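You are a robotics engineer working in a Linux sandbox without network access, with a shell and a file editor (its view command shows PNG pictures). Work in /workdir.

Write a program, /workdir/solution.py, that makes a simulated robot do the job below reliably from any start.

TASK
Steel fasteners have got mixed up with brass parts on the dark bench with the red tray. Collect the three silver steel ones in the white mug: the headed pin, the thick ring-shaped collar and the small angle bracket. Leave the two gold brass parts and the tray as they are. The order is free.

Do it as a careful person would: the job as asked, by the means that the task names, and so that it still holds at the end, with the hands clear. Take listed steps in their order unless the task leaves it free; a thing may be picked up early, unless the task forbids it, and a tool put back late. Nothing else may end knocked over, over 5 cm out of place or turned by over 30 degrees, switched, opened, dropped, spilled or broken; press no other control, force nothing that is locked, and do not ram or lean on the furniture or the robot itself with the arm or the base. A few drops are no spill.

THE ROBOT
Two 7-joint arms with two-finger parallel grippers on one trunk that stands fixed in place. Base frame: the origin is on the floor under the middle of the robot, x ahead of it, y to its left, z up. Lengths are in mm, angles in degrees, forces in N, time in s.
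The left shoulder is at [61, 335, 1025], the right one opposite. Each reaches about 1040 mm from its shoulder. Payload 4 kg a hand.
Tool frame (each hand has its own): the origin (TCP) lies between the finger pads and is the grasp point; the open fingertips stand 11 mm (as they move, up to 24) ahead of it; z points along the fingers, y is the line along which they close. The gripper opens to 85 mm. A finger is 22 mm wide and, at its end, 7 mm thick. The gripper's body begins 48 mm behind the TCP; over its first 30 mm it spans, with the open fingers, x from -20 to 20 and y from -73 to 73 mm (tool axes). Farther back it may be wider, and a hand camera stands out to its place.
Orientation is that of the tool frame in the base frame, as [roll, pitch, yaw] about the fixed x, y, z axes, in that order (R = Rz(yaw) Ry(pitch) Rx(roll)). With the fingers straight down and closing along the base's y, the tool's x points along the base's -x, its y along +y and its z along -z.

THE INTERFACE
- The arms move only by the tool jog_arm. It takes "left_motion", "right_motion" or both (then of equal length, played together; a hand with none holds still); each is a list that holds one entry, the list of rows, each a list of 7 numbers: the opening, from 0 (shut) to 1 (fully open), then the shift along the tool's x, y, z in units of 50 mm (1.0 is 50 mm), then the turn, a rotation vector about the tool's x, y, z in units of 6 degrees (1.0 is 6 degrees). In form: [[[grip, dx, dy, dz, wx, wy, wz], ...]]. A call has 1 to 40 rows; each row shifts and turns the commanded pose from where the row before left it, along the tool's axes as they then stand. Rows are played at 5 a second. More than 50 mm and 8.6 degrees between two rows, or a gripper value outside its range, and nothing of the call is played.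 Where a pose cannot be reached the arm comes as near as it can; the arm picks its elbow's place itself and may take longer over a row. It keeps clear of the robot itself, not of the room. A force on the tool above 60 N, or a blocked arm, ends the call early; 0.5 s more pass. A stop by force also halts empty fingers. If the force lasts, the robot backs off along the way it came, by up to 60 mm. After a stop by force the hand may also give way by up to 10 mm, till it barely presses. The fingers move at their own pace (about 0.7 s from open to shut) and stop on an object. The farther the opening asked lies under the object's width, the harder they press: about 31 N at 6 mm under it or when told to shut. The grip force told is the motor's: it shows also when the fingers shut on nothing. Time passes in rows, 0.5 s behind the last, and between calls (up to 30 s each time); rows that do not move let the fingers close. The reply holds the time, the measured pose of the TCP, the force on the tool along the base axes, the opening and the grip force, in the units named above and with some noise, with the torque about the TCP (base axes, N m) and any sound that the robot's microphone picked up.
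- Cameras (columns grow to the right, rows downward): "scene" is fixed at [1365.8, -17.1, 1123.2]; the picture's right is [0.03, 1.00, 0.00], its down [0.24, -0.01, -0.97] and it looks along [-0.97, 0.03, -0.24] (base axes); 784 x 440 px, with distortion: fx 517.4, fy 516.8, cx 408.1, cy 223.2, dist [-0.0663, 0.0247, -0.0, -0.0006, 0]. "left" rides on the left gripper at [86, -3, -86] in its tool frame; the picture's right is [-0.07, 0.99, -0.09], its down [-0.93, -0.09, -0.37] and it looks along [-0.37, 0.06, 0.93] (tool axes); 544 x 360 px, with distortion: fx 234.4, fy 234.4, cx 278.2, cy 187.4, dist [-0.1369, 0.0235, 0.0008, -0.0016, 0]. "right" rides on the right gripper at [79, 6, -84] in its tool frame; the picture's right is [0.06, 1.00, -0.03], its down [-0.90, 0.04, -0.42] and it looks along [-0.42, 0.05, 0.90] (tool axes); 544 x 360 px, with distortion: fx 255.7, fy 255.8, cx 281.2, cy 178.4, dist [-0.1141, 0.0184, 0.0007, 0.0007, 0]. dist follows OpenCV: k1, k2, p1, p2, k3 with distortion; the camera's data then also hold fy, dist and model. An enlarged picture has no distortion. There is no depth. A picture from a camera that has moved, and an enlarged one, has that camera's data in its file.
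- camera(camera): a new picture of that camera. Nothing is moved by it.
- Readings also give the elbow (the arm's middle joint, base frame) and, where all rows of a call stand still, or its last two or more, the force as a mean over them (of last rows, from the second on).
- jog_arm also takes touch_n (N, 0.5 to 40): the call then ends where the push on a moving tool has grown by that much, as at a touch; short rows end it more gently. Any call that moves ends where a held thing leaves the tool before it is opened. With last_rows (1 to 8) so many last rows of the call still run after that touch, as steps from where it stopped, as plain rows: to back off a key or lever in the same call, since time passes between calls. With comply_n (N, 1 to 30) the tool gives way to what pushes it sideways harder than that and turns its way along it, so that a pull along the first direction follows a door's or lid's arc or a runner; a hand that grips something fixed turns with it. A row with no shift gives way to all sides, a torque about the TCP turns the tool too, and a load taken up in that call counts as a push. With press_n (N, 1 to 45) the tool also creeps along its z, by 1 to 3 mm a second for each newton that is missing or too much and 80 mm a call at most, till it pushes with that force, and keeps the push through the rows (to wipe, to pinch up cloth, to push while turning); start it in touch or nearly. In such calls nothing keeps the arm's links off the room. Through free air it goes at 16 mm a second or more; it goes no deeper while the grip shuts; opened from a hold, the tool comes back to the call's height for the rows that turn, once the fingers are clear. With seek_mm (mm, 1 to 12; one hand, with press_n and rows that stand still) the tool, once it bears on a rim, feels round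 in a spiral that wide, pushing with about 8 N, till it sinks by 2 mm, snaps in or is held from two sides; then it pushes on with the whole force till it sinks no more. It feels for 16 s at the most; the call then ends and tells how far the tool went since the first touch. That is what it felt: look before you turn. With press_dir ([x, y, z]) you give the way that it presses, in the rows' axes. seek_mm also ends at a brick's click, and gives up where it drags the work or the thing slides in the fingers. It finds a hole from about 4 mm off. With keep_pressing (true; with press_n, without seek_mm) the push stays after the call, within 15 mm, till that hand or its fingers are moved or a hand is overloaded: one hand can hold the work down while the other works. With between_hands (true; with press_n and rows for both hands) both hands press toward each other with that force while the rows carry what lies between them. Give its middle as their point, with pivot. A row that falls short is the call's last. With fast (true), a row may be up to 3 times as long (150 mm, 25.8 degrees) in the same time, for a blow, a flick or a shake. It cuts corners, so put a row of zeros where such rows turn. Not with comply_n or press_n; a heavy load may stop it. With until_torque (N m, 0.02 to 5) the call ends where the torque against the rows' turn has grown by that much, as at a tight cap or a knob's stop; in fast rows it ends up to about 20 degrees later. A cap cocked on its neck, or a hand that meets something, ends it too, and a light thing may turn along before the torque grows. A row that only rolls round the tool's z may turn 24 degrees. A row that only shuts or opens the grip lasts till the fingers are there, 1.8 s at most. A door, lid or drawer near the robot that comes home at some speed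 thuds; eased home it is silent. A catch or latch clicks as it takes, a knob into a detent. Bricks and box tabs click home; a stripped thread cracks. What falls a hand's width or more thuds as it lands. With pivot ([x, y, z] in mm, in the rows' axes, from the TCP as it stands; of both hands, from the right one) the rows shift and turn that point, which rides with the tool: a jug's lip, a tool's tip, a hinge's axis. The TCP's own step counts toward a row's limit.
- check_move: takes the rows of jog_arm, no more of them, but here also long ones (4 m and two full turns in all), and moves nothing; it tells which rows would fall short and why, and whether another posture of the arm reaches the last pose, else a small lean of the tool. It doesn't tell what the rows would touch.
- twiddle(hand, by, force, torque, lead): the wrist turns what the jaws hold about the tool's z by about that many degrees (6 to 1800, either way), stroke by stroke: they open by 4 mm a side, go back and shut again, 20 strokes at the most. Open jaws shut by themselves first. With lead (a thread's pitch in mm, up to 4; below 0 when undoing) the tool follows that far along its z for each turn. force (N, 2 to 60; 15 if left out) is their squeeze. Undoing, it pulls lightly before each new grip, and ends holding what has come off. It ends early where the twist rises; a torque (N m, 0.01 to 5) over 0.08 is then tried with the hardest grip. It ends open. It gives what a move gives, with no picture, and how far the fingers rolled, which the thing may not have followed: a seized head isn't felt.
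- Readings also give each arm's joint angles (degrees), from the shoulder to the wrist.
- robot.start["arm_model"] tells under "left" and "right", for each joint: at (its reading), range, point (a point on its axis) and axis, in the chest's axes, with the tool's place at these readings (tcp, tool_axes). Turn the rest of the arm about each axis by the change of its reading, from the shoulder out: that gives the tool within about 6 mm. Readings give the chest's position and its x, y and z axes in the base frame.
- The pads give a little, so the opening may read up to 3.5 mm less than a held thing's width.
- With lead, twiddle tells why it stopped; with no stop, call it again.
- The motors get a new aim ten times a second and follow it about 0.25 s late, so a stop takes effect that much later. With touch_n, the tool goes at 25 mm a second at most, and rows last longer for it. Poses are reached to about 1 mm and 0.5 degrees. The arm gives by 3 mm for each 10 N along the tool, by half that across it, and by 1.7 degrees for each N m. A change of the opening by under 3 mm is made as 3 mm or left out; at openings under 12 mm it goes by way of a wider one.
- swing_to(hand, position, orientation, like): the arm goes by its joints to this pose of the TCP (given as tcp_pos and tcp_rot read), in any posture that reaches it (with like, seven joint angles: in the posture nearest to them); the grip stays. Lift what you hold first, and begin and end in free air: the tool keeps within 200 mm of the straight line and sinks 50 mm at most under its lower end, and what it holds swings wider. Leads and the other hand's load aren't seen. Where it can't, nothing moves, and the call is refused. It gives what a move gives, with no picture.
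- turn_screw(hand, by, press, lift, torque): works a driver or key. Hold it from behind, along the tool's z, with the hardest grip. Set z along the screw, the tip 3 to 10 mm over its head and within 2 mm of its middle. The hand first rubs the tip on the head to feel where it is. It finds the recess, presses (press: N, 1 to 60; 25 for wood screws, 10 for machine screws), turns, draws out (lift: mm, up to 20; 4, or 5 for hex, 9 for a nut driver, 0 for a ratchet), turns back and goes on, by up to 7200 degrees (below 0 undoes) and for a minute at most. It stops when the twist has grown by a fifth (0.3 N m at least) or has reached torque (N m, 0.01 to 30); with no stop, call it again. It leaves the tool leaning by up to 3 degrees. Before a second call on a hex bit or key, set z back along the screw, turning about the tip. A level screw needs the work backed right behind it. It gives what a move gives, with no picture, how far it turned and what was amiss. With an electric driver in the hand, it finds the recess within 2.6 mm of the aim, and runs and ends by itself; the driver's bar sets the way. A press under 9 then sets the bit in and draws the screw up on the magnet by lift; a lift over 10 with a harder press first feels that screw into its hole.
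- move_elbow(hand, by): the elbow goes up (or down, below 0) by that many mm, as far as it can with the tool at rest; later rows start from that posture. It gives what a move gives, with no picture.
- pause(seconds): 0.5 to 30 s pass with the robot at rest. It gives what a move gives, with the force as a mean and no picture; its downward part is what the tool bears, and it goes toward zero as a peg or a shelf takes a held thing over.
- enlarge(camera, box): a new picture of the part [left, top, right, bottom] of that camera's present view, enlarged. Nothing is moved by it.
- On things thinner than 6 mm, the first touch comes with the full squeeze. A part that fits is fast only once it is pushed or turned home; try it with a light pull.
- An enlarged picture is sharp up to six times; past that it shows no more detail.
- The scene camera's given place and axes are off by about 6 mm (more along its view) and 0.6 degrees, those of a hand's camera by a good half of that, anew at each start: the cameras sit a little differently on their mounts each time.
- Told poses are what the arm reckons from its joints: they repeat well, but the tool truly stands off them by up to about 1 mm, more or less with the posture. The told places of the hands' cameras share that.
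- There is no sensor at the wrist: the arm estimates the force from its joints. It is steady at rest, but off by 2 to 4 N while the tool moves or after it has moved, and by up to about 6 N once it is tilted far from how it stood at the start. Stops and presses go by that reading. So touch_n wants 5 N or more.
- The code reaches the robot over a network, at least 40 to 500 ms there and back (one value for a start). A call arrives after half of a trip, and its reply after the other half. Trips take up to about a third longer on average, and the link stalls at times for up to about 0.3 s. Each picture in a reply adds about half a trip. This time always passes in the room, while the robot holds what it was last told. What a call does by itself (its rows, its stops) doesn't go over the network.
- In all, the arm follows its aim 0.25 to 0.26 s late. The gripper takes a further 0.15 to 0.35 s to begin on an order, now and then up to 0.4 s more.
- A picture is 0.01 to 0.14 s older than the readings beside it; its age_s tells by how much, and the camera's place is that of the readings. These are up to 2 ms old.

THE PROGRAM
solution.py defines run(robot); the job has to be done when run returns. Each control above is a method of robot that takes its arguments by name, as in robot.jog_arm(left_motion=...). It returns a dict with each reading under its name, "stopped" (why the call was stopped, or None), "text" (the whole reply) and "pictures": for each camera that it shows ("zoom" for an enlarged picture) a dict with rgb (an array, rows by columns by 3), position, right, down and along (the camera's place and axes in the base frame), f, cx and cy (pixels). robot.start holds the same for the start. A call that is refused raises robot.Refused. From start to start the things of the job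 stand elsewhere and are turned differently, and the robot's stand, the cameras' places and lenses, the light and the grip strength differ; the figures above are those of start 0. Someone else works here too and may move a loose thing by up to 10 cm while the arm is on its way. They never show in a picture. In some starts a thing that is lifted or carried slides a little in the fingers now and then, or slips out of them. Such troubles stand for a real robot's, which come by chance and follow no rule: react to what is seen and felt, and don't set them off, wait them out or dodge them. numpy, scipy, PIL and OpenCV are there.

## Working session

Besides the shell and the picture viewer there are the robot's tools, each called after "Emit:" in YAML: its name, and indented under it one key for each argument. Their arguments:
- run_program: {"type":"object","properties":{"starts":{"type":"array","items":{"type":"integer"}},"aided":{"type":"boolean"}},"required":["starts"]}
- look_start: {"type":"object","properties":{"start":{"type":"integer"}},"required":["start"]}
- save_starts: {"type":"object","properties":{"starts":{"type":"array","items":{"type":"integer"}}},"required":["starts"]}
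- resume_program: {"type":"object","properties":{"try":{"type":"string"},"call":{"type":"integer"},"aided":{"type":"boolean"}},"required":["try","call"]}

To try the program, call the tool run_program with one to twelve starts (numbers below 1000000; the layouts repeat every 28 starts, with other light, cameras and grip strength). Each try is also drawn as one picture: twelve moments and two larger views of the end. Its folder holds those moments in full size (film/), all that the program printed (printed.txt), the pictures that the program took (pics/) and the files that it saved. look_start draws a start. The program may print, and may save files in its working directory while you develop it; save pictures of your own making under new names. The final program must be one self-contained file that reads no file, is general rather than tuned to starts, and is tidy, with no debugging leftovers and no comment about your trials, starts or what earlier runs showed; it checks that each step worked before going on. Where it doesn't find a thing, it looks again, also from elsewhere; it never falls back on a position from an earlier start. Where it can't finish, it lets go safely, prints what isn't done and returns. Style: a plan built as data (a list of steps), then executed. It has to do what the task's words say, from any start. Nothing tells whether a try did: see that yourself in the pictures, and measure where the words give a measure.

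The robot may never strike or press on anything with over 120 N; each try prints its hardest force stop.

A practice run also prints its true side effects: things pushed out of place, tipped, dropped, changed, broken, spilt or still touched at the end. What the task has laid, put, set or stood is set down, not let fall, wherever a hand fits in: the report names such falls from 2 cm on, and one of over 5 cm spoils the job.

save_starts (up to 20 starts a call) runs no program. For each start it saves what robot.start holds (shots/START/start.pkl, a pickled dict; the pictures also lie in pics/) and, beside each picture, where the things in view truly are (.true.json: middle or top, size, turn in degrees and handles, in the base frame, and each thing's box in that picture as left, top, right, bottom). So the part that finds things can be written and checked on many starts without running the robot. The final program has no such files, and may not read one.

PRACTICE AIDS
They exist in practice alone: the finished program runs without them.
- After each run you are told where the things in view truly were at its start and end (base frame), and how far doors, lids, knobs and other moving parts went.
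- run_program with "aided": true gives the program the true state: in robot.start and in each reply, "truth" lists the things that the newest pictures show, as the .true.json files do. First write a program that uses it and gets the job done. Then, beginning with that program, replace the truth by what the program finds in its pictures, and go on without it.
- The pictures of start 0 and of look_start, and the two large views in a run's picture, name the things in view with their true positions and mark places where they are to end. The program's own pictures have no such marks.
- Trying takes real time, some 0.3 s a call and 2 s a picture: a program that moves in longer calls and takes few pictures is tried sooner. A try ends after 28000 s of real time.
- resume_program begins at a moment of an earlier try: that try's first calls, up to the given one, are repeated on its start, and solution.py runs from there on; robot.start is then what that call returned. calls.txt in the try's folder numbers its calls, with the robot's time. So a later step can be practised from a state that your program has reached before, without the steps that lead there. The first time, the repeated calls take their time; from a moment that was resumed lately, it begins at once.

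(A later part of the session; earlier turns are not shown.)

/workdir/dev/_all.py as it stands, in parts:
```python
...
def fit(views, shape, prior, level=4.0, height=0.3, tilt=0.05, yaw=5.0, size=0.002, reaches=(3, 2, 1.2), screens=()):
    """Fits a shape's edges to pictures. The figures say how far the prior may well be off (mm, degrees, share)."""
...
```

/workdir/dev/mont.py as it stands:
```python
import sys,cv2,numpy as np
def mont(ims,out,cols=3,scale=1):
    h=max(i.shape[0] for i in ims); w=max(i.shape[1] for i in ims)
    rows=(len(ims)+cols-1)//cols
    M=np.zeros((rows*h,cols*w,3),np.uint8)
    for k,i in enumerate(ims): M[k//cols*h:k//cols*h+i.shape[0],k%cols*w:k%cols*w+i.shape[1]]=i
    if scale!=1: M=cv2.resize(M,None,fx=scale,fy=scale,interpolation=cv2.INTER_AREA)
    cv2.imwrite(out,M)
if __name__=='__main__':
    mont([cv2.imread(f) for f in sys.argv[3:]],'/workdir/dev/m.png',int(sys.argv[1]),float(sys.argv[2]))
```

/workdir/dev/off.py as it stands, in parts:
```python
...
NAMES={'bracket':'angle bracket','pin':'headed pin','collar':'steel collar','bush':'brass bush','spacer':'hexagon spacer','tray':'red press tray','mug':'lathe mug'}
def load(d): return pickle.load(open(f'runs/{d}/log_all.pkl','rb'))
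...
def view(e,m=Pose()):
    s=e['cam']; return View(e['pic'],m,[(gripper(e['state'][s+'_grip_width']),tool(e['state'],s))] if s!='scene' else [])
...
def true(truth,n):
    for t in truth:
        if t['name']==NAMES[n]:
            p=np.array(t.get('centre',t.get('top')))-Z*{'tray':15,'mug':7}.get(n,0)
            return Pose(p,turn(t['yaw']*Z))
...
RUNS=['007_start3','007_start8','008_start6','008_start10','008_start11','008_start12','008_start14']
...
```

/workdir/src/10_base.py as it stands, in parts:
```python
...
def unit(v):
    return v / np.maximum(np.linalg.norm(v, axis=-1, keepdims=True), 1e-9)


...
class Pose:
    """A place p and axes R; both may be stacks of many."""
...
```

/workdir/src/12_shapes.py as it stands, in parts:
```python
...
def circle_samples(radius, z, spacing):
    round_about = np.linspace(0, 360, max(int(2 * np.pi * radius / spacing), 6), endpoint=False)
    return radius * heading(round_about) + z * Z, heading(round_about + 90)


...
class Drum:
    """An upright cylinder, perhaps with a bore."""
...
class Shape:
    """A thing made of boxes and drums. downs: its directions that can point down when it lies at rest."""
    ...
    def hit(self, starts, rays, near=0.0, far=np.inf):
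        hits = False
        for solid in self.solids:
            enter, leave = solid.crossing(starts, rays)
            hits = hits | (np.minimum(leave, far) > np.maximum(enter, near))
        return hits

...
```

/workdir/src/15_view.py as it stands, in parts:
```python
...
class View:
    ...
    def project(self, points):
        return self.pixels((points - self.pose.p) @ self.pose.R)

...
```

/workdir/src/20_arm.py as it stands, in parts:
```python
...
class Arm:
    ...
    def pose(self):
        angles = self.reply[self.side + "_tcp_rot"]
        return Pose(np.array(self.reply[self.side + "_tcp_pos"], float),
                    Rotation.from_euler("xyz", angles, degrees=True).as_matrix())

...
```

```bash
cd /workdir && cat src/15_view.py
```

```text
# ---------------------------------------------------------------- pictures

class View:
    """A picture with its camera. screens: (shape, pose) of things that may hide others in it."""

    def __init__(self, picture, mount_error=Pose(), screens=()):
        self.rgb = np.asarray(picture["rgb"], np.float32)
        self.size = np.array(self.rgb.shape[1::-1])
        self.focal = np.array([picture["f"], picture.get("fy", picture["f"])])
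        self.centre = np.array([picture["cx"], picture["cy"]]) - 0.5
        self.dist = np.array(picture.get("dist", np.zeros(5)), float)
        self.soft = cv2.GaussianBlur(self.rgb, (0, 0), 0.8)
        axes = Rotation.from_matrix(np.column_stack([picture["right"], picture["down"], picture["along"]]))
        self.pose = Pose(np.array(picture["position"], float), axes.as_matrix()) @ mount_error
        self.screens = list(screens)

    def pixels(self, local):
        """Where points given in the camera's frame show; those out of its field land far outside."""
        x, y = np.moveaxis(local[..., :2] / np.maximum(local[..., 2:], 1.0), -1, 0)
        k1, k2, p1, p2, k3 = self.dist
        r = np.minimum(x * x + y * y, 4.0)
        radial = 1 + r * (k1 + r * (k2 + r * k3))
        bent = np.stack([x * radial + 2 * p1 * x * y + p2 * (r + 2 * x * x),
                         y * radial + 2 * p2 * x * y + p1 * (r + 2 * y * y)], axis=-1)
        return bent * self.focal + self.centre

    def project(self, points):
        return self.pixels((points - self.pose.p) @ self.pose.R)

    def shows(self, points, screens=()):
        at = self.project(points)
        shown = np.all((at > 2) & (at < self.size - 3), axis=-1)
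        for shape, pose in self.screens + list(screens):
            shown &= ~shape.hit(pose.inverse()(points), (self.pose.p - points) @ pose.R, near=0.015, far=1)
        return shown

    def colours(self, at):
        where = [at[..., 1], at[..., 0]]
        return np.stack([map_coordinates(self.soft[..., c], where, order=1, mode="nearest") for c in range(3)], -1)

    def top_view(self, middle, half, cell):
        """The picture laid onto the level plane round middle: places, their colours, and which are seen."""
        steps = np.arange(-half, half + cell / 2, cell)
        places = middle + grid(steps, steps, [0]).reshape(len(steps), len(steps), 3)
        return places, self.colours(self.project(places)), self.shows(places)


# ---------------------------------------------------------------- fitting shapes to pictures

@dataclass
class Match:
    """Edge points of a shape, with where a picture shows an edge beside each."""
    view: View
    points: np.ndarray
    normals: np.ndarray
    found: np.ndarray
    scale: np.ndarray
    extent: np.ndarray
    clearness: np.ndarray

    def gaps(self, pose, size):
        return dot(self.view.project(pose(self.points * size)) - self.found, self.normals) / self.scale

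    def errors(self, pose, size, slack):
        gaps = self.gaps(pose, size) / slack
        return np.sign(gaps) * np.sqrt(np.log1p(gaps ** 2) * self.clearness * self.extent / 4)


def match_edges(view, shape, pose, size, reach, screens):
    """Seeks the best edge in the picture within reach mm across each edge point of a shape."""
    points, tangents = shape.edges(pose.inverse()(view.pose.p))
    seen = view.shows(pose(points), screens)
    points, tangents = points[seen], tangents[seen]
    at = view.project(pose(points * size))
    along = view.project(pose(points * size + tangents)) - at
    scale = view.focal[0] / ((pose(points) - view.pose.p) @ view.pose.R[:, 2])
    extent = shape.spacing * np.minimum(length(along) / scale, 1)
    along = unit(along)
    normals = along[:, ::-1] * [-1, 1]
    reach = np.maximum(reach * scale, 2.0)[:, None]
    steps = np.arange(-int(reach.max(initial=2)) - 2, int(reach.max(initial=2)) + 3)
    rungs = at[:, None] + steps[:, None] * normals[:, None]
    strips = np.stack([view.colours(rungs + s * along[:, None]) for s in (-1.5, 0, 1.5)])
    strength = shape.contrast(np.gradient(strips.mean(axis=0), axis=1)) - length(strips[2] - strips[0]) / 3
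    before, here, after = strength[:, :-2], strength[:, 1:-1], strength[:, 2:]
    offsets = steps[1:-1] + (after - before) / np.maximum(2 * (2 * here - before - after), 1e-6)
    peaks = np.maximum(here, 0) * ((here >= before) & (here > after) & (abs(offsets) <= reach))
    best = np.arange(len(at)), np.argmax(np.sqrt(peaks) * np.exp(-0.7 * (steps[1:-1] / reach) ** 2), axis=1)
    found = at + np.where(peaks[best] > 0, offsets[best], 0)[:, None] * normals
    return Match(view, points, normals, found, scale, extent, peaks[best] ** 2 / (peaks[best] ** 2 + 4.0 ** 2))


@dataclass
class Fit:
    """A fitted pose and size, with the mm of its edges that each picture should show and does show."""
    pose: Pose
    size: float
    due: np.ndarray
    shown: np.ndarray

    @property
    def share(self):
        return self.shown / np.maximum(self.due, 40)

    @property
    def score(self):
        return float(np.mean(self.shown - 0.3 * self.due))


def fit(views, shape, prior, level=4.0, height=0.3, tilt=0.05, yaw=5.0, size=0.002, reaches=(3, 2, 1.2), screens=()):
    """Fits a shape's edges to pictures. The figures say how far the prior may well be off (mm, degrees, share)."""
    give, change = np.array([level, level, height, tilt, tilt, yaw, size]), np.zeros(7)

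    def state(change):
        return prior.nudged(change * give), 1 + change[6] * size

    def matches_within(reach):
        return [match_edges(view, shape, *state(change), reach, screens) for view in views]

    def errors(change, matches, slack):
        return np.concatenate([change] + [match.errors(*state(change), slack) for match in matches])

    for reach in reaches:
        change = least_squares(errors, change, args=(matches_within(reach), reach / 3),
                               method="lm", max_nfev=60, xtol=1e-3, ftol=1e-3).x
    matches = matches_within(1.2)
    shown = [np.sum(m.extent * m.clearness * np.exp(-(m.gaps(*state(change)) / 1.2) ** 2)) for m in matches]
    return Fit(*state(change), np.array([m.extent.sum() for m in matches]), np.array(shown))


def fit_pads(view, opening, tool):
    """The pose at which the tool seems to stand in a picture of its own fingers."""
    pads = PadSides(opening)
    points, tangents = (column[::3] for column in pads.outline)
    inward = np.cross(tangents, X)
    shifts = grid(np.arange(-15, 15.1), np.arange(-15, 15.1), np.arange(-15, 15.1, 2)) @ view.pose.R.T
    inside, outside = (view.colours(view.project(tool(points + s * 1.1 * inward) + shifts[:, None])) for s in (1, -1))
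    likeness = np.tanh(pads.contrast(inside - outside) / 25).sum(axis=1)
    return fit([view], pads, tool.shifted(shifts[likeness.argmax()]), height=4, tilt=0.2, yaw=0.2, reaches=(1.5, 1, 0.7))


# ---------------------------------------------------------------- finding things

def is_red(rgb):
    return (rgb[..., 0] > 45) & (rgb[..., 0] > 1.55 * rgb[..., 1:].max(axis=-1))


def spot_tray(views):
    """The tray's rough pose: where a red rectangle of its size explains the pictures best, at any bench height."""
    cell, best, pose = 8.0, 0.0, None
    steps = np.arange(-21, 22) * cell
    around = grid(steps, steps, [0]).reshape(len(steps), len(steps), 3)
    stencils = {yaw: np.all(abs(around @ turn(yaw * Z)) <= TRAY.SIZE / 2, axis=-1) for yaw in range(0, 180, 6)}
    for z in range(620, 960, 12):
        votes = 0.0
        for view in views:
            places, colours, seen = view.top_view(np.array([640.0, 0, z]), 560, cell)
            votes = votes + seen * unit(view.pose.p - places)[..., 2] ** 2 * np.where(is_red(colours), 1.0, -0.7)
        for yaw, stencil in stencils.items():
            fringe = cv2.dilate(stencil.astype(np.uint8), np.ones((5, 5), np.uint8)) & ~stencil
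            score = cv2.filter2D(votes, -1, (stencil * 1.0 - fringe) / stencil.sum())
            if score.max() > best:
                best = score.max()
                pose = Pose(places.reshape(-1, 3)[score.argmax()] - 24 * Z, turn(yaw * Z))
    print("TRAY", best)  # DEV
    return pose if best > 0.4 else None


def spot_mugs(views, middle, half):
    """Poses, the likeliest first, at which the pictures show a bright ring like the mug's rim."""
    cell, votes = 3.0, 0.0
    ring = heading(np.arange(0, 360, 18))[:, :2] / cell
    for view in views:
        places, colours, seen = view.top_view(middle + MUG.HEIGHT * Z, half, cell)
        white = np.log(colours.min(axis=-1) + 20)
        rim, beyond, whole = (
            np.sort([np.roll(image, shift, (0, 1)) for shift in np.rint(radius * ring).astype(int)], axis=0)
            for image, radius in ((cv2.dilate(white, None), MUG.RADIUS - 3), (white, MUG.RADIUS + 9), (seen, MUG.RADIUS)))
        votes = votes + cv2.dilate(whole[3] * np.maximum(rim[4] - beyond[8], -0.2), np.ones((5, 5), np.uint8))
    votes, places = cv2.GaussianBlur(votes, (0, 0), 1.5).ravel(), places.reshape(-1, 3)
    for _ in range(3):
        if votes.max() > 0.2:
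            place = places[votes.argmax()]
            print("MUG?", place, votes.max())  # DEV
            yield Pose(place - MUG.HEIGHT * Z)
            votes[length(places - place) < 50] = 0


def edge_field(colours, seen):
    """For each cell, how clearly an edge runs through it and which way (as the doubled angle)."""
    soft = cv2.GaussianBlur(colours, (0, 0), 0.8)
    dx, dy = np.gradient(soft, axis=0), np.gradient(soft, axis=1)
    weight = cv2.erode(seen.astype(np.uint8), None, iterations=2) / (dot(dx, dx) + dot(dy, dy) + 7.0 ** 2)
    return (np.stack([dot(dy, dy) - dot(dx, dx), -2 * dot(dx, dy)], axis=-1) * weight[..., None]).astype(np.float32)


def spot_part(view, shape, ground, half):
    """(score, pose) of the likeliest ways in which a shape lies within half mm of a place on the ground."""
    cell, span = 1.25, 36
    middle, eye = ground + 15 * Z, view.pose.p
    places, colours, seen = view.top_view(middle, (span + int(half / cell)) * cell, cell)
    field_seen = edge_field(colours, seen)
    found = []
    for rests in shape.rests():
        tried = []
        for rest in rests:
            pose = rest.shifted(ground)
            points, tangents = shape.edges(pose.inverse()(eye))
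            rays = pose(np.stack([points, points + shape.spacing * tangents])) - eye
            start, end = (eye - middle + rays * (middle[2] - eye[2]) / rays[..., 2:])[..., :2]
            (dx, dy), extent = (end - start).T, length(end - start) + 1e-6
            stencil = np.zeros((2 * span + 1, 2 * span + 1, 2), np.float32)
            cells = np.clip(np.rint(start / cell).astype(int) + span, 0, 2 * span)
            np.add.at(stencil, tuple(cells.T), np.stack([dx * dx - dy * dy, 2 * dx * dy], axis=-1) / extent[:, None])
            crowding = cv2.GaussianBlur(length(stencil), (0, 0), 1.2) * 3 / cell
            stencil /= np.maximum(crowding, 1)[..., None]
            score = cv2.matchTemplate(field_seen, stencil, cv2.TM_CCORR) - 0.3 * length(stencil).sum()
            row, column = np.unravel_index(score.argmax(), score.shape)
            tried.append((float(score.max()), pose.shifted(places[row + span, column + span] - middle)))
        found += [one for i, one in enumerate(tried) if one[0] >= max(tried[i - 1][0], tried[(i + 1) % len(tried)][0])]
    return sorted(found, key=lambda one: -one[0])


def gold_share(view, shape, pose):
    """How much of a thing, its red reflections left out, is golden."""
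    outline = cv2.convexHull(np.rint(view.project(pose(shape.corners))).astype(np.int32))
    colours = view.soft[cv2.fillConvexPoly(np.zeros(view.rgb.shape[:2], np.uint8), outline, 1) > 0]
    red, green, blue = colours[(colours[:, 1] > 0.55 * colours[:, 0]) & (colours[:, 1] > 45)].T
    return np.count_nonzero(blue < 0.62 * green) / (len(red) + 5)
```

```bash
cd /workdir && cat src/20_arm.py dev/rec.py dev/off.py dev/collect.py
```

```text
# ---------------------------------------------------------------- the arms

class Arm:
    """One arm with its gripper and hand camera."""

    def __init__(self, robot, side):
        self.robot, self.side = robot, side
        self.reply = robot.start
        self.opening = FULL_OPEN
        model = robot.start["arm_model"][side]
        shoulder, elbow, wrist = np.array(model["point"])[[1, 3, 5]]
        self.shoulder = shoulder + robot.start["chest position"]
        self.links = length(elbow - shoulder), length(wrist - elbow), length(model["tcp"] - wrist)
        self.lens = View(robot.start["pictures"][side], screens=[(gripper(self.width), self.pose)])
        self.eye = self.pose.inverse() @ self.lens.pose
        self.mount_error = Pose()
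        self.calibrated = False

    @property
    def pose(self):
        angles = self.reply[self.side + "_tcp_rot"]
        return Pose(np.array(self.reply[self.side + "_tcp_pos"], float),
                    Rotation.from_euler("xyz", angles, degrees=True).as_matrix())

    @property
    def width(self):
        return self.reply[self.side + "_grip_width"]

    def reaches(self, poses):
        """Whether poses lie well inside the joints' ranges, with the elbow up."""
        upper, fore, hand = self.links
        x, y, z = np.moveaxis(poses.R, -1, 0)
        span = poses.p - hand * z - self.shoulder
        far, out = length(span)[..., None], unit(span)
        side = unit(np.cross(Z, out))
        cos = np.clip((upper ** 2 + far ** 2 - fore ** 2) / (2 * upper * far), -1, 1)
        forearm = unit(span - upper * (cos * out + np.sqrt(1 - cos ** 2) * np.cross(out, side)))
        bend, twist = angle(forearm, z), angle(np.cross(forearm, z), side)
        roll = np.degrees(np.arctan2(dot(forearm, y), dot(forearm, x)))
        return ((far[..., 0] > 275) & (far[..., 0] < upper + fore - 10) & (span[..., 2] > -90)
                & (bend > 15) & (bend < 110) & (twist < 105) & (abs(roll) < 150))

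    def bearing(self, place):
        out = place - self.shoulder
        return np.degrees(np.arctan2(out[..., 1], out[..., 0]))

    def coordinates(self, pose):
        """Place, lean and yaw; the yaw is counted so that the wrist never has to pass its stop."""
        lean = swing(-Z, pose.R[:, 2])
        x = turn(-lean) @ pose.R[:, 0]
        ahead = self.bearing(pose.p - self.links[2] * pose.R[:, 2])
        return np.r_[pose.p, lean, ahead + (np.degrees(np.arctan2(x[1], x[0])) - ahead + 180) % 360 - 180]

    def between(self, start, goal, step, twist, eased=True):
        """Poses from start to goal, at most step mm and twist degrees apart."""
        first = self.coordinates(start)
        change = self.coordinates(goal) - first
        count = max(length(change[:3]) / step, (length(change[3:6]) + abs(change[6])) / twist)
        count = int(count * np.pi / 2) + 2 if eased else int(count) + 1
        share = np.arange(1, count + 1) / count
        if eased:
            share = (1 - np.cos(np.pi * share)) / 2
        return [Pose(c[:3], attitude(c[3:6], c[6])) for c in first + np.outer(share, change)]

    def rows(self, goals, step, twist, eased=True):
        rows, here = [], self.pose
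        for goal in goals:
            for there in self.between(here, goal, step, twist, eased):
                move = here.inverse() @ there
                rows.append(np.r_[self.opening / FULL_OPEN, move.p / 50, turn_vector(move.R) / 6].tolist())
                here = there
        return rows

    def play(self, rows, **options):
        """Plays rows; gives the reason if they were stopped."""
        for first in range(0, len(rows), 40):
            self.reply = self.robot.jog_arm(**{self.side + "_motion": [rows[first:first + 40]]}, **options)
            if self.reply["stopped"]:
                return self.reply["stopped"]
        return None

    def can_follow(self, goals):
        rows = self.rows(goals, 150, 30, eased=False)
        try:
            told = self.robot.check_move(**{self.side + "_motion": [rows[:40]]})
        except self.robot.Refused:
            return False
        if "would fall short" in told["text"]: print("CHECK", told["text"][:300])  # DEV
        return "would fall short" not in told["text"]

    def rest(self):
        return [[self.opening / FULL_OPEN] + [0.0] * 6] * 2

    def move(self, *goals, step=40.0, exact=False):
        stopped = self.play(self.rows(goals, step, 8.4) + self.rest())
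        for _ in range(2):
            if exact and not stopped and 0.35 < length(self.pose.p - goals[-1].p) < 6:
                stopped = self.play(self.rows(goals[-1:], step, 8.4) + self.rest())
        if stopped:
            raise Trouble(f"the {self.side} arm {stopped}")
        miss = self.pose.inverse() @ goals[-1]
        if length(miss.p) > 6 or length(turn_vector(miss.R)) > 3:
            raise Trouble(f"the {self.side} arm fell short by {length(miss.p):.0f} mm")

    def feel(self, goal, step=3.0):
        """Moves slowly to goal; False if something stops the tool twice at the same place."""
        for _ in range(5):
            before = self.pose.p
            if not self.play(self.rows([goal], step, 3, eased=False), touch_n=6):
                return True
            print("TOUCH", self.pose.p, goal.p, self.reply["stopped"][:90], self.reply[self.side + "_ft_force"])  # DEV
            if length(self.pose.p - before) < 1.5:
                break
        return False

    def grip(self, opening):
        """Drives the fingers to an opening and gives the width at which they come to rest."""
        self.opening = float(np.clip(opening, 0, FULL_OPEN))
        self.play(self.rest())
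        for _ in range(3):
            before = self.width
            if abs(before - self.opening) < 0.7:
                break
            self.reply = self.robot.pause(seconds=0.5)
            if abs(self.width - before) < 0.7:
                break
        return self.width

    def unwind(self, goal):
        """Goes by the joints to a posture with the elbow up and the wrist in mid range."""
        first_axis = self.robot.start["arm_model"][self.side]["axis"][0][2]
        self.reply = self.robot.swing_to(
            hand=self.side, position=goal.p.tolist(),
            orientation=Rotation.from_matrix(goal.R).as_euler("xyz", degrees=True).tolist(),
            like=[float(first_axis * self.bearing(goal.p)), 15, 0, 85, 0, 60, 0])

    def look(self, at=None, radius=0.0):
        """A picture from the hand; with a place, an enlarged one of what lies round it."""
        box = np.zeros((2, 2))
        if at is not None:
            local = (self.pose @ self.eye).inverse()(at)
            middle = self.lens.pixels(local)
            half = max(self.lens.focal[0] * radius * length(local) / local[2] ** 2, 32) * np.array([1.5, 1])
            box = np.clip([middle - half, middle + half], 0, self.lens.size).astype(int)
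        if (box[1] - box[0]).min() < 32:
            picture = self.robot.camera(camera=self.side)["pictures"][self.side]
        else:
            picture = self.robot.enlarge(camera=self.side, box=box.ravel().tolist())["pictures"]["zoom"]
        return View(picture, self.mount_error, [(gripper(self.width), self.pose)])


import pickle, time, traceback
np.set_printoptions(precision=1, suppress=True, linewidth=150)
class Rec:
    """dev: records all pictures with the arms' state and the truth"""
    def __init__(s, robot):
        s._r=robot; s.start=robot.start; s.Refused=robot.Refused; s.last=robot.start; s.tag=''; s.truth=robot.start.get('truth')
        s.log=[dict(tag='start',start=robot.start)]
    def __getattr__(s,name):
        def call(**k):
            r=getattr(s._r,name)(**k)
            if 'left_tcp_pos' in r: s.last=r
            if r.get('truth'): s.truth=r['truth']
            for l in r['text'].split('\n'):
                if 'sound' in l or 'heard' in l: print('SOUND',s.last['time_s'],l[:150])
            if name in('camera','enlarge'):
                tag=s.tag or '/'.join(f.name for f in traceback.extract_stack()[-5:-2])
                s.log.append(dict(tag=tag,cam=k['camera'],pic=list(r['pictures'].values())[0],truth=r.get('truth'),zoom=name=='enlarge',state={a:b for a,b in s.last.items() if a not in('pictures','text','truth','arm_model')}))
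            return r
        return call
    def T(s): return {x['name']:x for x in s.truth}
    def save(s): pickle.dump(s.log,open('log_all.pkl','wb'))
import glob,pickle,time,json,sys,os
os.chdir('/workdir'); sys.path.insert(0,'dev')
src=''.join(open(f).read() for f in sorted(glob.glob('src/*.py')))
if os.environ.get('Q'): src=''.join(l for l in src.splitlines(True) if '# DEV' not in l)
open('dev/_all.py','w').write(src)
import _all
from _all import *
from mont import mont
np.set_printoptions(precision=2, suppress=True, linewidth=170)
NAMES={'bracket':'angle bracket','pin':'headed pin','collar':'steel collar','bush':'brass bush','spacer':'hexagon spacer','tray':'red press tray','mug':'lathe mug'}
def load(d): return pickle.load(open(f'runs/{d}/log_all.pkl','rb'))
def tool(st,s): return Pose(np.array(st[s+'_tcp_pos']),Rotation.from_euler('xyz',st[s+'_tcp_rot'],degrees=True).as_matrix())
def view(e,m=Pose()):
    s=e['cam']; return View(e['pic'],m,[(gripper(e['state'][s+'_grip_width']),tool(e['state'],s))] if s!='scene' else [])
def startviews(st): return [view(dict(cam=c,pic=p,state=st)) for c,p in st['pictures'].items()]
def true(truth,n):
    for t in truth:
        if t['name']==NAMES[n]:
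            p=np.array(t.get('centre',t.get('top')))-Z*{'tray':15,'mug':7}.get(n,0)
            return Pose(p,turn(t['yaw']*Z))
def draw(v,items,txt='',scr=()):
    im=v.rgb[...,::-1].astype(np.uint8).copy()
    for sh,p in items:
        pts=p(sh.edges(p.inverse()(v.pose.p))[0]); pts=pts[v.shows(pts,scr)]
        for u in v.project(pts): cv2.circle(im,tuple(np.rint(u*16).astype(int)),14,(0,255,0),-1,cv2.LINE_AA,4)
    cv2.putText(im,txt,(5,20),0,.65,(0,255,255),2)
    return im
RUNS=['007_start3','007_start8','008_start6','008_start10','008_start11','008_start12','008_start14']

def mount_of(E):
    out=[]
    for e in E:
        v=view(e); v.screens=[]; s=e['cam']; T=tool(e['state'],s); f=fit_pads(v,e['state'][s+'_grip_width'],T)
        m=v.pose.inverse()@T@f.pose.inverse()@v.pose; out.append(np.r_[m.p,turn_vector(m.R),f.share])
    out=np.array(out); return Pose().nudged(np.median(out,0)),out

def view_poses(arm,target,dist,most=40):
    L=leans(most,10); yaws=np.arange(-180,180,20)
    R=attitude(np.repeat(L,len(yaws),0),np.tile(yaws,len(L)))
    P=Pose(target-R@arm.eye(unit(np.array([0,-0.2,1]))*dist),R)
    return P[arm.reaches(P)&(P.p[:,2]>target[2]+(130 if dist>250 else 60))]
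def sight(arm,P,target): return unit(P.p+P.R@arm.eye.p-target)
def say(a,t=''): return; print(t,a.reply['time_s'],a.pose.p,a.coordinates(a.pose)[3:],a.reply[a.side+'_joint angles'],a.width)
def go(a,g,**k):
    z=max(a.pose.p[2],g.p[2],920)
    path=[g] if min(a.pose.p[2],g.p[2])>900 else [a.pose.at_height(max(a.pose.p[2],905)),g.at_height(max(g.p[2],905)),g]
    if not a.can_follow(path): return False
    a.move(*path,**k); return True
def pair(robot,a,c,tag,dist=215,rad=50):
    P=view_poses(a,c,dist,50); P=P[P.p[:,2]>890]; s=sight(a,P,c); robot.tag=tag
    if not len(s): return
    for want in (unit(Z+0.35*Y),unit(Z-0.35*Y)):
        cost=angle(s,want)+0.1*length(turn_vector(a.pose.R.T@P.R))
        if go(a,P[np.argmin(cost)]): a.look(); a.look(c,rad)
def run(robot):
    robot=Rec(robot)
    try: work(robot)
    finally: robot.save()
def work(robot):
    T=robot.T(); arms={s:Arm(robot,s) for s in('left','right')}
    rng=np.random.default_rng(int(robot.start['left_tcp_pos'][0]*10))
    mug=np.array(T['lathe mug']['top']); pin=np.array(T['headed pin']['centre']); yaw=T['headed pin']['yaw']
    tray=pin+30*heading(yaw+90)-[0,0,10]
    robot.tag='over'
    for s,sg in(('left',1),('right',-1)):
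        a=arms[s]; far=tray[0]>600
        g=Pose(np.array([560 if far else 400,sg*260,1130.]),attitude(-Y*(35 if far else 15),0))
        a.unwind(g); say(a,'unwound'); a.look()
    a=arms['left' if mug[1]>tray[1] else 'right']; b=arms['right' if a.side=='left' else 'left']
    b.move(Pose(np.array([330,np.sign(b.shoulder[1])*430,1200.]),attitude(0*X,0))); say(b,'park')
    P=view_poses(a,tray,300); ok=angle(sight(a,P,tray),Z)<42; P=P[ok]; print(len(P.p))
    chosen=[np.argmin(angle(sight(a,P,tray),Z)+0.1*length(turn_vector(a.pose.R.T@P.R)))]
    def dist(i): return np.hypot(2.5*length(P.R[:,:,2]-P.R[i,:,2]),length(P.R[:,:,0]-P.R[i,:,0]))
    for _ in range(7): chosen.append(np.argmax(np.min([dist(i) for i in chosen],0)))
    chosen=chosen[:1]+sorted(chosen[1:],key=lambda i:a.coordinates(P[i])[6])
    robot.tag='cal'
    for i in chosen:
        if go(a,P[i]): say(a,'cal %.1f'%length(a.pose.p-P[i].p)); a.look()
    pair(robot,a,mug+[0,0,88],'mug',190,60)
    names=['angle bracket','headed pin','steel collar']
    for n in names: pair(robot,a,np.array(T[n]['centre']),n)
    if far: return
    for n in names:
        T=robot.T(); c=np.array(T[n]['centre'])
        if n=='angle bracket':
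            R=attitude(0*X,(yaw+90)%180-90+(180 if (yaw+90)%180-90<0 else 0)); tip=c+19*heading(yaw+90); w=2
        else: R=attitude(-12*heading(a.bearing(c)+90),a.bearing(c)); tip=c+[0,0,-1 if n=='steel collar' else 8]; w=36 if n=='steel collar' else 14
        g=Pose(tip-R[:,2]*tip_reach(w),R); a.opening=w+22
        if not go(a,g.shifted(30*Z),exact=True): continue
        a.feel(g,5); a.grip(0); robot.tag='held '+n
        try:
            a.move(g.shifted(130*Z)); a.look(); a.look(a.pose(30*Z),45)
            onbench=rng.random()<0.6
            spot=(np.array([tray[0]+(-50 if mug[0]>tray[0] else 50),tray[1]-185,0]) if onbench else tray+25*heading(yaw+90))+rng.uniform(-15,15,3)
            spot[2]=tray[2]+135
            go(a,Pose(spot,attitude(rng.uniform(35,55)*heading(a.bearing(spot)-90+rng.choice([-1,1])*rng.uniform(50,90)),a.bearing(spot)+rng.uniform(-80,80))))
            a.look(); a.look(a.pose(30*Z),45)
        except Trouble as e: print(e)
        a.grip(85)
    P=view_poses(a,(tray+mug)/2,380); s=sight(a,P,(tray+mug)/2); robot.tag='survey2'
    for want in (unit(Z+0.3*Y),unit(Z-0.3*Y)):
        if go(a,P[np.argmin(angle(s,want)+0.15*angle(P.R[:,:,0],X))]): a.look()
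    T=robot.T()
    for n in names:
        print(n,T.get(n,{}).get('tilt'),T.get(n,{}).get('foot_top_z'))
        if n in T and T[n]['centre'][2]>700: pair(robot,a,np.array(T[n]['centre']),'2'+n)
```

```bash
cd /workdir && cat dev/t5.py dev/t6.py dev/showlog.py dev/mont.py; python dev/showlog.py 008_start6 '^2|held|survey2' 0.6 5; python - <<'E'
import sys; sys.path.insert(0,'dev')
from off import *
L=load('008_start6')
for e in L[1:]: print(e['tag'],e['zoom'],e['pic']['rgb'].shape, end=' | ')
print(L[-1]['truth'])
E
```

```text
from off import *
class Ring(Shape):
    def __init__(s,r,sign=1): s.spacing=1; s.r=r; s.sign=sign
    def edges(s,eye):
        p,t=circle_samples(s.r,0,1); return p,-t*s.sign
    def contrast(s,st): return st[...,1]
class Seg(Shape):
    def __init__(s,a,b): s.spacing=1; s.e=line_samples(np.array(a,float),np.array(b,float),1)
    def edges(s,eye): return s.e
    def contrast(s,st): return st[...,1]
class Strips(Shape):
    def __init__(s,w):
        s.spacing=1; tip=tip_reach(w); s.segs=[]
        for y0,y1 in ((w/2+1.3,w/2+7.5),(-w/2-7.5,-w/2-1.3)):
            c=[(11,y0,tip-2),(11,y1,tip-2),(11,y1,tip-37.5),(11,y0,tip-37.5)]
            s.segs+=[Seg(c[i],c[(i+1)%4]) for i in range(4)]
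    def edges(s,eye): return joined(x.e for x in s.segs)
    def contrast(s,st): return st[...,1]
M={}
for d in ['010_start5','010_start2','010_start10']:
    L=load(d); E=[e for e in L if e['tag']=='cal']; tr=sum([e['truth'] for e in E],[]); V=[view(e) for e in E]
    m0,_,_,_=fit_mount(V,true(tr,'tray'))
    feats=[(true(tr,'collar').p+9*Z,17.6),(true(tr,'bush').p+12*Z,11.6),(true(tr,'pin').p+20*Z,6.5),(true(tr,'spacer').p+15*Z,10.3)]
    x=np.r_[m0,np.concatenate([np.r_[p,1] for p,r in feats])]
    for reach in (3,2,1.5,1.5):
        for v in V: v.correct(x[:6])
        ms=[[match_edges(v,Ring(r),Pose(x[6+4*k:9+4*k]),reach) for v in V] for k,(p,r) in enumerate(feats)]
        def err(x):
            for v in V: v.correct(x[:6])
            return np.concatenate([[100*np.mean([x[8+4*k]-feats[k][0][2] for k in range(4)])]]+[m.errors(Pose(x[6+4*k:9+4*k]),.7,x[9+4*k]) for k in range(4) for m in ms[k]])
        x=least_squares(err,x,method='lm').x
    M[d]=x[:6]
    print(d,'tray-only',m0,'BA',x[:6],[ (x[6+4*k:9+4*k]-p,round(float(r*x[9+4*k]),2)) for k,(p,r) in enumerate(feats)])
    for e in L:
        if e['tag']=='fing' and e['zoom']:
            v=view(e,x[:6]); v.screens=[]; w=e['state']['right_grip_width']; T=tool(e['state'],'right'); S=Strips(w)
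            f=fit([v],S,T,[2,2,2,.01,.01,.01])
            print('   ',w,(T.inverse()@f.pose).p,f.share,np.array([np.median(match_edges(v,s,f.pose,1.5).gaps(T)) for s in S.segs]))
pickle.dump(M,open('dev/mounts2.pkl','wb'))
from off import *
M=pickle.load(open('dev/mounts2.pkl','rb'))
def pts(w,g):
    xs,yi,yo,zf,zb,lo=g; tip=np.sqrt(57.5**2-(w/2-lo)**2)-np.sqrt(57.5**2-(20-lo)**2)+23; P=[];T=[]
    for y0,y1 in ((w/2+yi,w/2+yo),(-w/2-yo,-w/2-yi)):
        c=np.array([(xs,y0,tip+zf),(xs,y1,tip+zf),(xs,y1,tip+zb),(xs,y0,tip+zb)])
        for i in range(4):
            a,b=c[i],c[(i+1)%4]; t=np.linspace(.2,.8,8) if i%2==0 else np.linspace(.12,.88,16)
            P.append(a+np.outer(t,b-a)); T.append(np.tile(unit(b-a),(len(t),1)))
    return np.concatenate(P),np.concatenate(T)
class S(Shape):
    def __init__(s,w,g): s.spacing=1; s.e=pts(w,g)
    def edges(s,eye): return s.e
    def contrast(s,st): return st[...,1]
D=[]
for k,d in enumerate(M):
    for e in load(d):
        if e['tag']=='fing' and e['zoom']:
            v=view(e,M[d]); v.screens=[]; v.shows=lambda p,s=():np.ones(len(p),bool)
            D.append((k,v,e['state']['right_grip_width'],tool(e['state'],'right')))
x=np.r_[9.8,1.5,7,-2,-37,5.7,np.zeros(9)]
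for reach in (2.5,2,1,1,1):
    ms=[match_edges(v,S(w,x[:6]),T@Pose(x[6+3*k:9+3*k]),reach) for k,v,w,T in D]
    def res(x):
        out=[]
        for m,(k,v,w,T) in zip(ms,D):
            m.points=pts(w,x[:6])[0]; out.append(m.gaps(T@Pose(x[6+3*k:9+3*k]))*np.sqrt(m.clearness)*np.all((m.found>3)&(m.found<v.size-3),1)*(w>1))
        return out
    x=least_squares(lambda x:np.concatenate([x[6:]*0.2]+res(x)),x,loss='soft_l1',f_scale=.2).x
print(x[:6],x[6:].reshape(3,3),np.array([r.std() for r in res(x)]))
mont([draw(v,[(S(w,x[:6]),T@Pose(x[6+3*k:9+3*k]))]) for k,v,w,T in D[3:6]],'dev/m.png',3)
import sys,pickle,glob,cv2,re
sys.path.insert(0,'/workdir/dev')
from mont import mont
ims=[]
for d in sys.argv[1].split(','):
  L=pickle.load(open('/workdir/runs/'+d+'/log_all.pkl','rb'))
  for i,e in enumerate(L):
    if i and re.search(sys.argv[2],f"{i} {e['tag']}{' Z' if e['zoom'] else ''}"):
        im=e['pic']['rgb'][...,::-1].copy(); im=cv2.resize(im,(544,int(544*im.shape[0]/im.shape[1]))); cv2.putText(im,f"{i} {e['tag'][-40:]}",(5,20),0,.7,(0,255,255),2); ims.append(im)
mont(ims,'/workdir/dev/m.png',int(sys.argv[4]) if len(sys.argv)>4 else 4,float(sys.argv[3]) if len(sys.argv)>3 else .6)
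import sys,cv2,numpy as np
def mont(ims,out,cols=3,scale=1):
    h=max(i.shape[0] for i in ims); w=max(i.shape[1] for i in ims)
    rows=(len(ims)+cols-1)//cols
    M=np.zeros((rows*h,cols*w,3),np.uint8)
    for k,i in enumerate(ims): M[k//cols*h:k//cols*h+i.shape[0],k%cols*w:k%cols*w+i.shape[1]]=i
    if scale!=1: M=cv2.resize(M,None,fx=scale,fy=scale,interpolation=cv2.INTER_AREA)
    cv2.imwrite(out,M)
if __name__=='__main__':
    mont([cv2.imread(f) for f in sys.argv[3:]],'/workdir/dev/m.png',int(sys.argv[1]),float(sys.argv[2]))
over False (360, 544, 3) | over False (360, 544, 3) | cal False (360, 544, 3) | cal False (360, 544, 3) | cal False (360, 544, 3) | cal False (360, 544, 3) | cal False (360, 544, 3) | cal False (360, 544, 3) | cal False (360, 544, 3) | cal False (360, 544, 3) | mug False (360, 544, 3) | mug True (358, 544, 3) | mug False (360, 544, 3) | mug True (358, 544, 3) | headed pin False (360, 544, 3) | headed pin True (358, 544, 3) | headed pin False (360, 544, 3) | headed pin True (358, 544, 3) | held angle bracket False (360, 544, 3) | held angle bracket True (358, 544, 3) | held angle bracket False (360, 544, 3) | held angle bracket True (358, 544, 3) | held headed pin False (360, 544, 3) | held headed pin True (358, 544, 3) | held headed pin False (360, 544, 3) | held headed pin True (358, 544, 3) | held steel collar False (360, 544, 3) | held steel collar True (358, 544, 3) | held steel collar False (360, 544, 3) | held steel collar True (358, 544, 3) | survey2 False (360, 544, 3) | survey2 False (360, 544, 3) | 2headed pin False (360, 544, 3) | 2headed pin True (358, 544, 3) | 2headed pin False (360, 544, 3) | 2headed pin True (358, 544, 3) | [{'name': 'steel collar', 'centre': [558.0, -25.0, 752.0], 'size': [36.0, 36.0, 18.0], 'yaw': 122.0, 'tilt':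 180, 'foot_top_z': [743.0, 761.0]}, {'name': 'lathe mug', 'top': [411.0, -247.0, 750.0], 'size': [51.0, 51.0], 'yaw': -47.0}, {'name': 'headed pin', 'centre': [468.0, 123.0, 767.0], 'size': [26.0, 26.0, 40.0], 'yaw': -132.0, 'tilt': 0, 'foot_top_z': [747.0, 787.0]}, {'name': 'angle bracket', 'centre': [482.0, -90.0, 744.0], 'size': [52.0, 40.0, 24.0], 'yaw': -49.0, 'tilt': 150, 'foot_top_z': [724.0, 765.0]}, {'name': 'red press tray', 'centre': [432.0, 125.0, 758.0], 'size': [260.0, 180.0, 30.0], 'yaw': -88.0, 'tilt': 0, 'foot_top_z': [743.0, 773.0]}, {'name': 'hexagon spacer', 'centre': [390.0, 38.0, 762.0], 'size': [23.0, 20.0, 30.0], 'yaw': -88.0, 'tilt': 0, 'foot_top_z': [747.0, 777.0]}, {'name': 'brass bush', 'centre': [384.0, 203.0, 759.0], 'size': [24.0, 24.0, 24.0], 'yaw': -88.0, 'tilt': 0, 'foot_top_z': [747.0, 771.0]}, {'name': 'mug', 'centre': [423.0, -260.0, 790.0], 'size': [116.0, 78.0, 95.0], 'yaw': -47.0, 'tilt': 0, 'foot_top_z': [743.0, 838.0], 'handles': [[460.0, -299.0, 798.0]]}, {'name': 'piercing punch', 'centre': [786.0, 302.0, 862.0], 'size': [24.0, 23.0, 68.0], 'yaw': -63.0, 'tilt': 95, 'foot_top_z': [845.0, 880.0]}, {'name': 'piercing punch', 'centre': [852.0, 128.0, 862.0], 'size': [24.0, 23.0, 68.0], 'yaw': -64.0, 'tilt': 95, 'foot_top_z': [845.0, 880.0]}, {'name': 'piercing punch', 'centre': [823.0, -99.0, 862.0], 'size': [24.0, 23.0, 68.0], 'yaw': 98.0, 'tilt': 95, 'foot_top_z': [845.0, 880.0]}]
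```

View /workdir/dev/m.png

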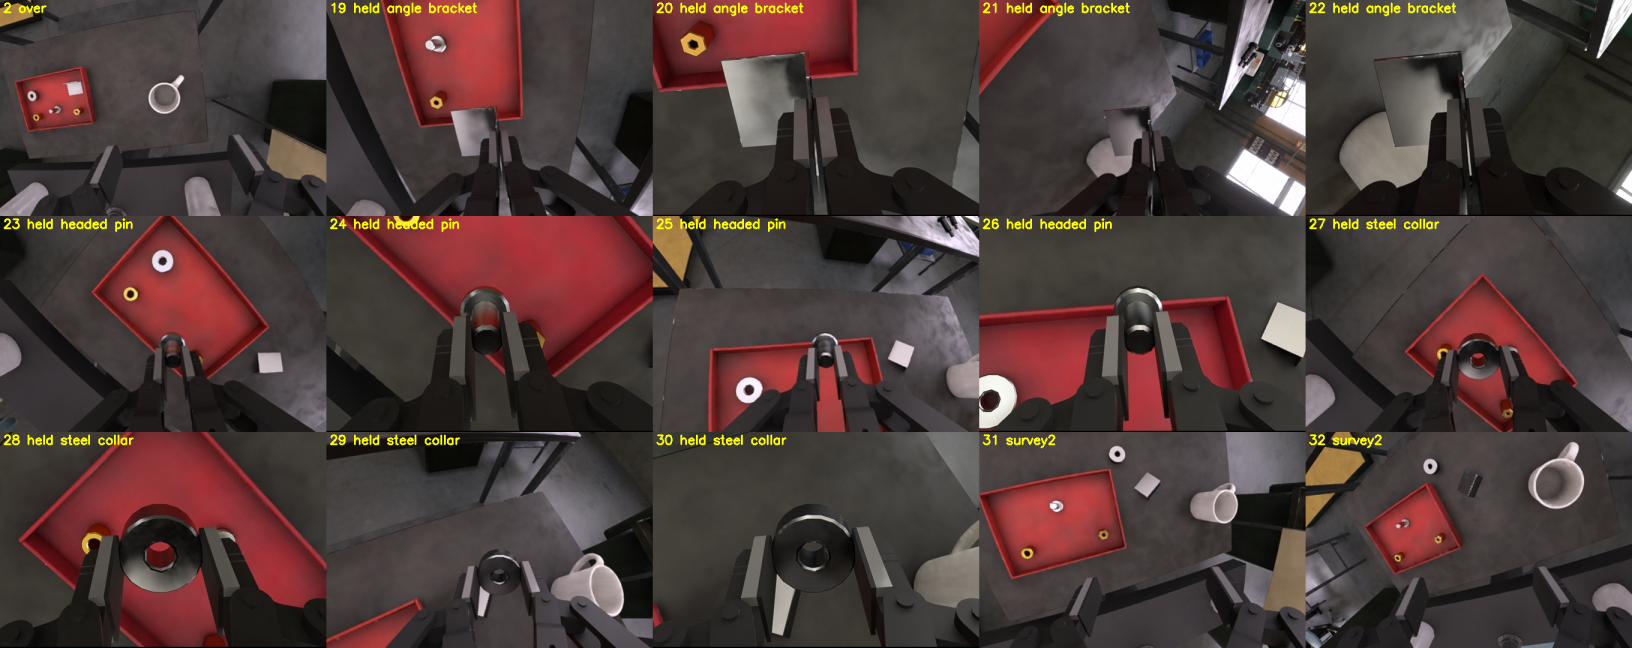

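View /workdir/start0/pics/000_scene.png

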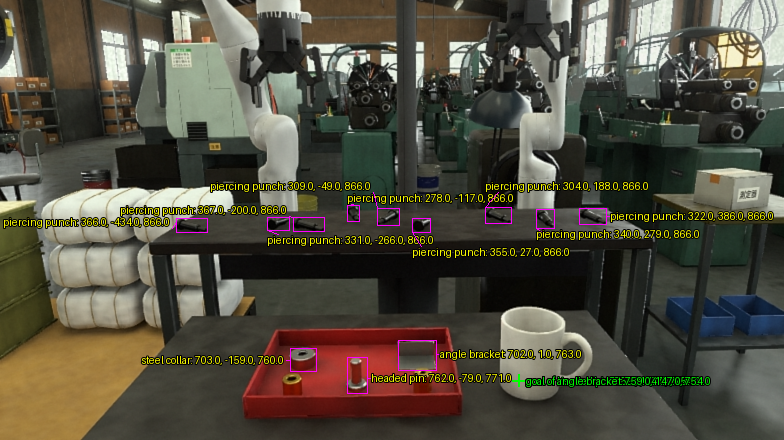

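```bash
cd /workdir && cat dev/t4.py; cat > dev/t7.py <<'E'
from off import *
M=pickle.load(open('dev/mounts.pkl','rb'))
ims=[]
for d in RUNS:
    L=load(d); m=Pose(*M[d])
    for n in ('pin','collar'):
        for e in [e for e in L[1:] if e['tag']==NAMES[n] and e['zoom']][:1]:
            v=view(e,m); p=true(e['truth'],n)
            if p is None: continue
            c=np.rint(v.project(p.p)).astype(int); im=v.rgb[...,::-1].astype(np.uint8)
            im=cv2.getRectSubPix(im,(200,200),(float(c[0]),float(c[1]))); ims.append(cv2.resize(im,(300,300),interpolation=cv2.INTER_CUBIC))
mont(ims,'dev/m.png',5)
E
Q=1 python dev/t7.py
```

```text
from off import *
def cal(views,tray,gf,gs,gc=1e-3,gk=1e-6):
    give=np.array([3,3,3,.35,.35,.35,30,30,30,.05,.05,10,gs,gs,.03,gf,gc,gc,gk,0.3]); ch=np.zeros(len(give))
    f0=views[0].focal.copy(); c0=views[0].centre.copy(); k0=views[0].dist.copy()
    def un(ch):
        x=ch*give
        for v in views: v.correct(x[:6]); v.focal=f0*(1+x[15]); v.centre=c0+x[16:18]; v.dist=k0+np.r_[x[18],0,0,0,0]
        return x,tray.nudged(x[6:12]),1+x[12:15]
    def err(ch):
        x,p,s=un(ch); return np.concatenate([ch]+[(m.gaps(p,s)+x[19]/m.scale)*np.sqrt(m.clearness)/0.5 for m in ms])
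    for reach in(12,7,4,4):
        ms=[match_edges(v,TRAY,un(ch)[1],reach) for v in views]
        r=least_squares(err,ch,loss='soft_l1'); ch=r.x
    x,p,s=un(ch)
    print('   mount',x[:6],'tray',x[6:9],'size',s*TRAY.SIZE,'f%% %.2f'%(100*x[15]),x[16:18],'k %.3f b %.2f'%(x[18],x[19]),'cost %.0f'%r.cost,len(r.fun))
for d in RUNS[:6]:
    print(d)
    L=load(d); E=[e for e in L if e['tag']=='cal']; t=true(E[0]['truth'],'tray')
    for a in [(1e-6,.02),(.02,1e-5),(.02,.02,3,.02)]: cal([view(e) for e in E],t,*a)
```

View /workdir/dev/m.png

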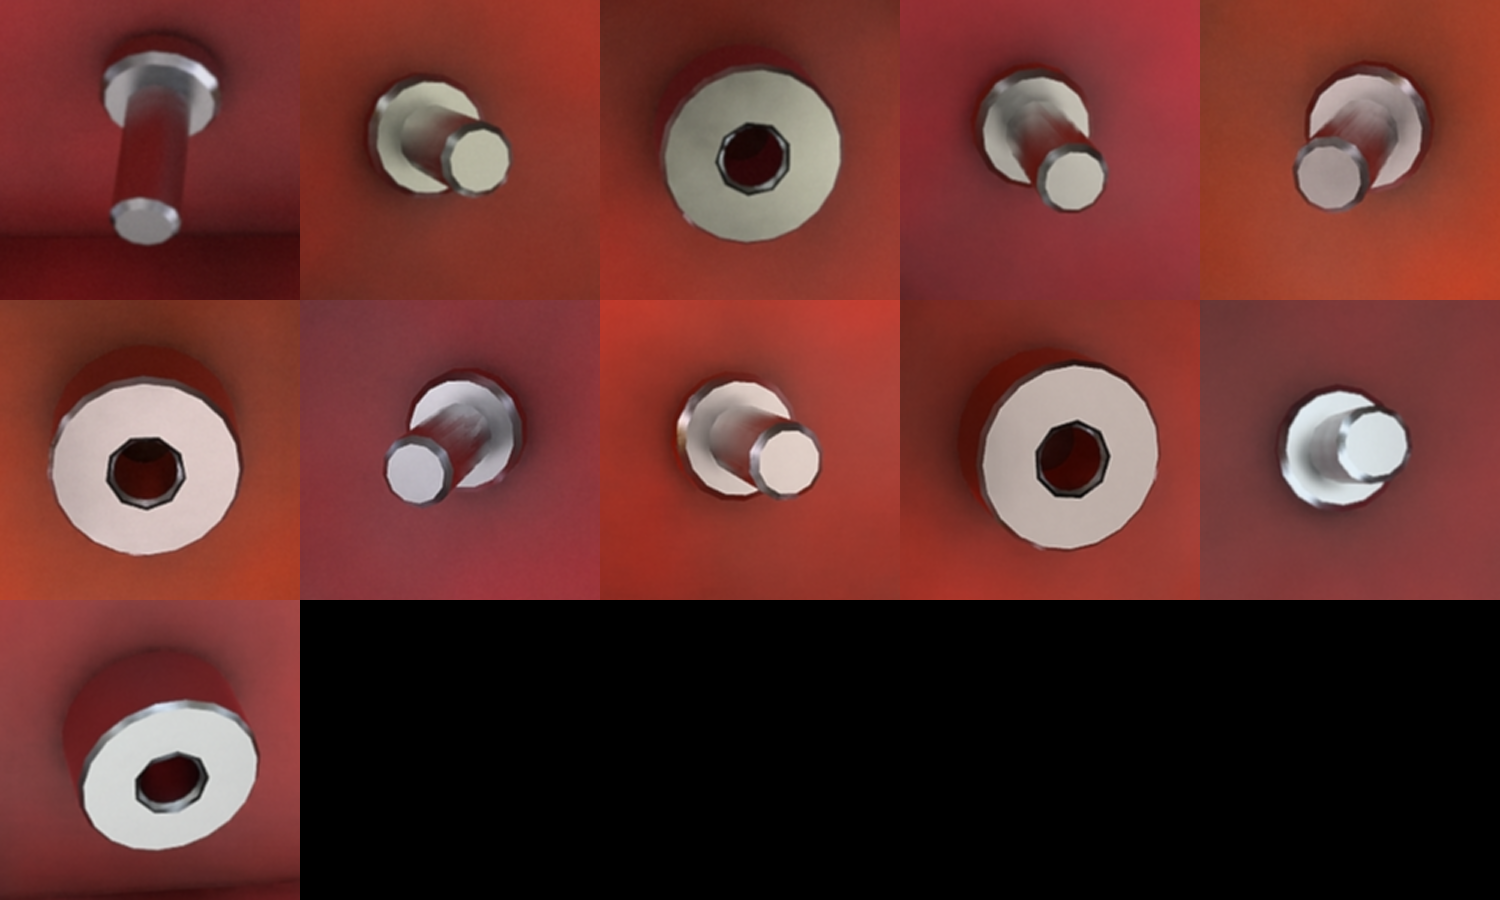

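```bash
cd /workdir && cat > dev/t8.py <<'E'
from off import *
M=pickle.load(open('dev/mounts.pkl','rb'))
class Ring(Shape):
    def __init__(s,r,z,sign=1,occ=None): s.spacing=1; s.r=r; s.z=z; s.sign=sign; s.occ=occ
    def edges(s,eye):
        p,t=circle_samples(s.r,s.z,1); k=~s.occ.hit(p,unit(eye-p)) if s.occ else np.ones(len(p),bool); return p[k],-t[k]*s.sign
    def contrast(s,st): return st[...,1]
for n,feats in (('pin',[(5.7,20,1,None),(11,-14,1,Shape([Drum(7.5,-10,21)]))]),('collar',[(17.1,9,1,None),(7,9,-1,None)])):
  for d in RUNS:
    L=load(d); m=Pose(*M[d])
    E=[e for e in L[1:] if e['tag']==NAMES[n] and e['zoom']]
    if len(E)<2: continue
    V=[view(e,m) for e in E]; p=true(E[0]['truth']+E[1]['truth'],n); out=[]
    for r,z,sg,occ in feats:
        f=fit(V,Ring(r,z,sg,occ),Pose(p.p),height=5,size=.15,reaches=(3,2,1,1)); out+=[np.r_[f.pose.p-p.p+Z*z*f.size,r*f.size]]
    print(n,d,*out)
E
Q=1 python dev/t8.py
```

```text
pin 007_start3 [-3.19  1.03 20.56  6.94] [ -0.03   0.69 -14.97  12.58]
pin 007_start8 [ 0.36  0.5  19.39  5.51] [  0.73  -0.51 -16.06  11.58]
pin 008_start6 [ 0.33  0.02 19.57  5.51] [  0.14  -1.01 -15.73  11.54]
pin 008_start10 [-0.25  0.72 19.94  5.51] [ -0.26   0.76 -12.06  11.36]
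pin 008_start11 [-0.77 -0.65 20.14  5.5 ] [ -0.91  -0.6  -12.12  11.34]
pin 008_start12 [ 1.12 -0.82 21.02  5.48] [  1.19  -0.73 -10.9   11.32]
pin 008_start14 [ 0.48 -0.95 20.35  5.49] [  0.35  -1.04 -11.43  11.29]
collar 007_start8 [ 0.03  0.68  7.59 17.01] [0.01 0.76 7.82 7.2 ]
collar 008_start10 [-0.91 -0.71  8.43 16.99] [-2.31 -0.36  9.5   7.12]
collar 008_start12 [ 1.05 -0.99  9.91 16.95] [ 1.02 -0.96 10.08  7.18]
collar 008_start14 [ 1.27  0.29 10.62 16.83] [ 1.36  0.14 10.63  7.19]
```

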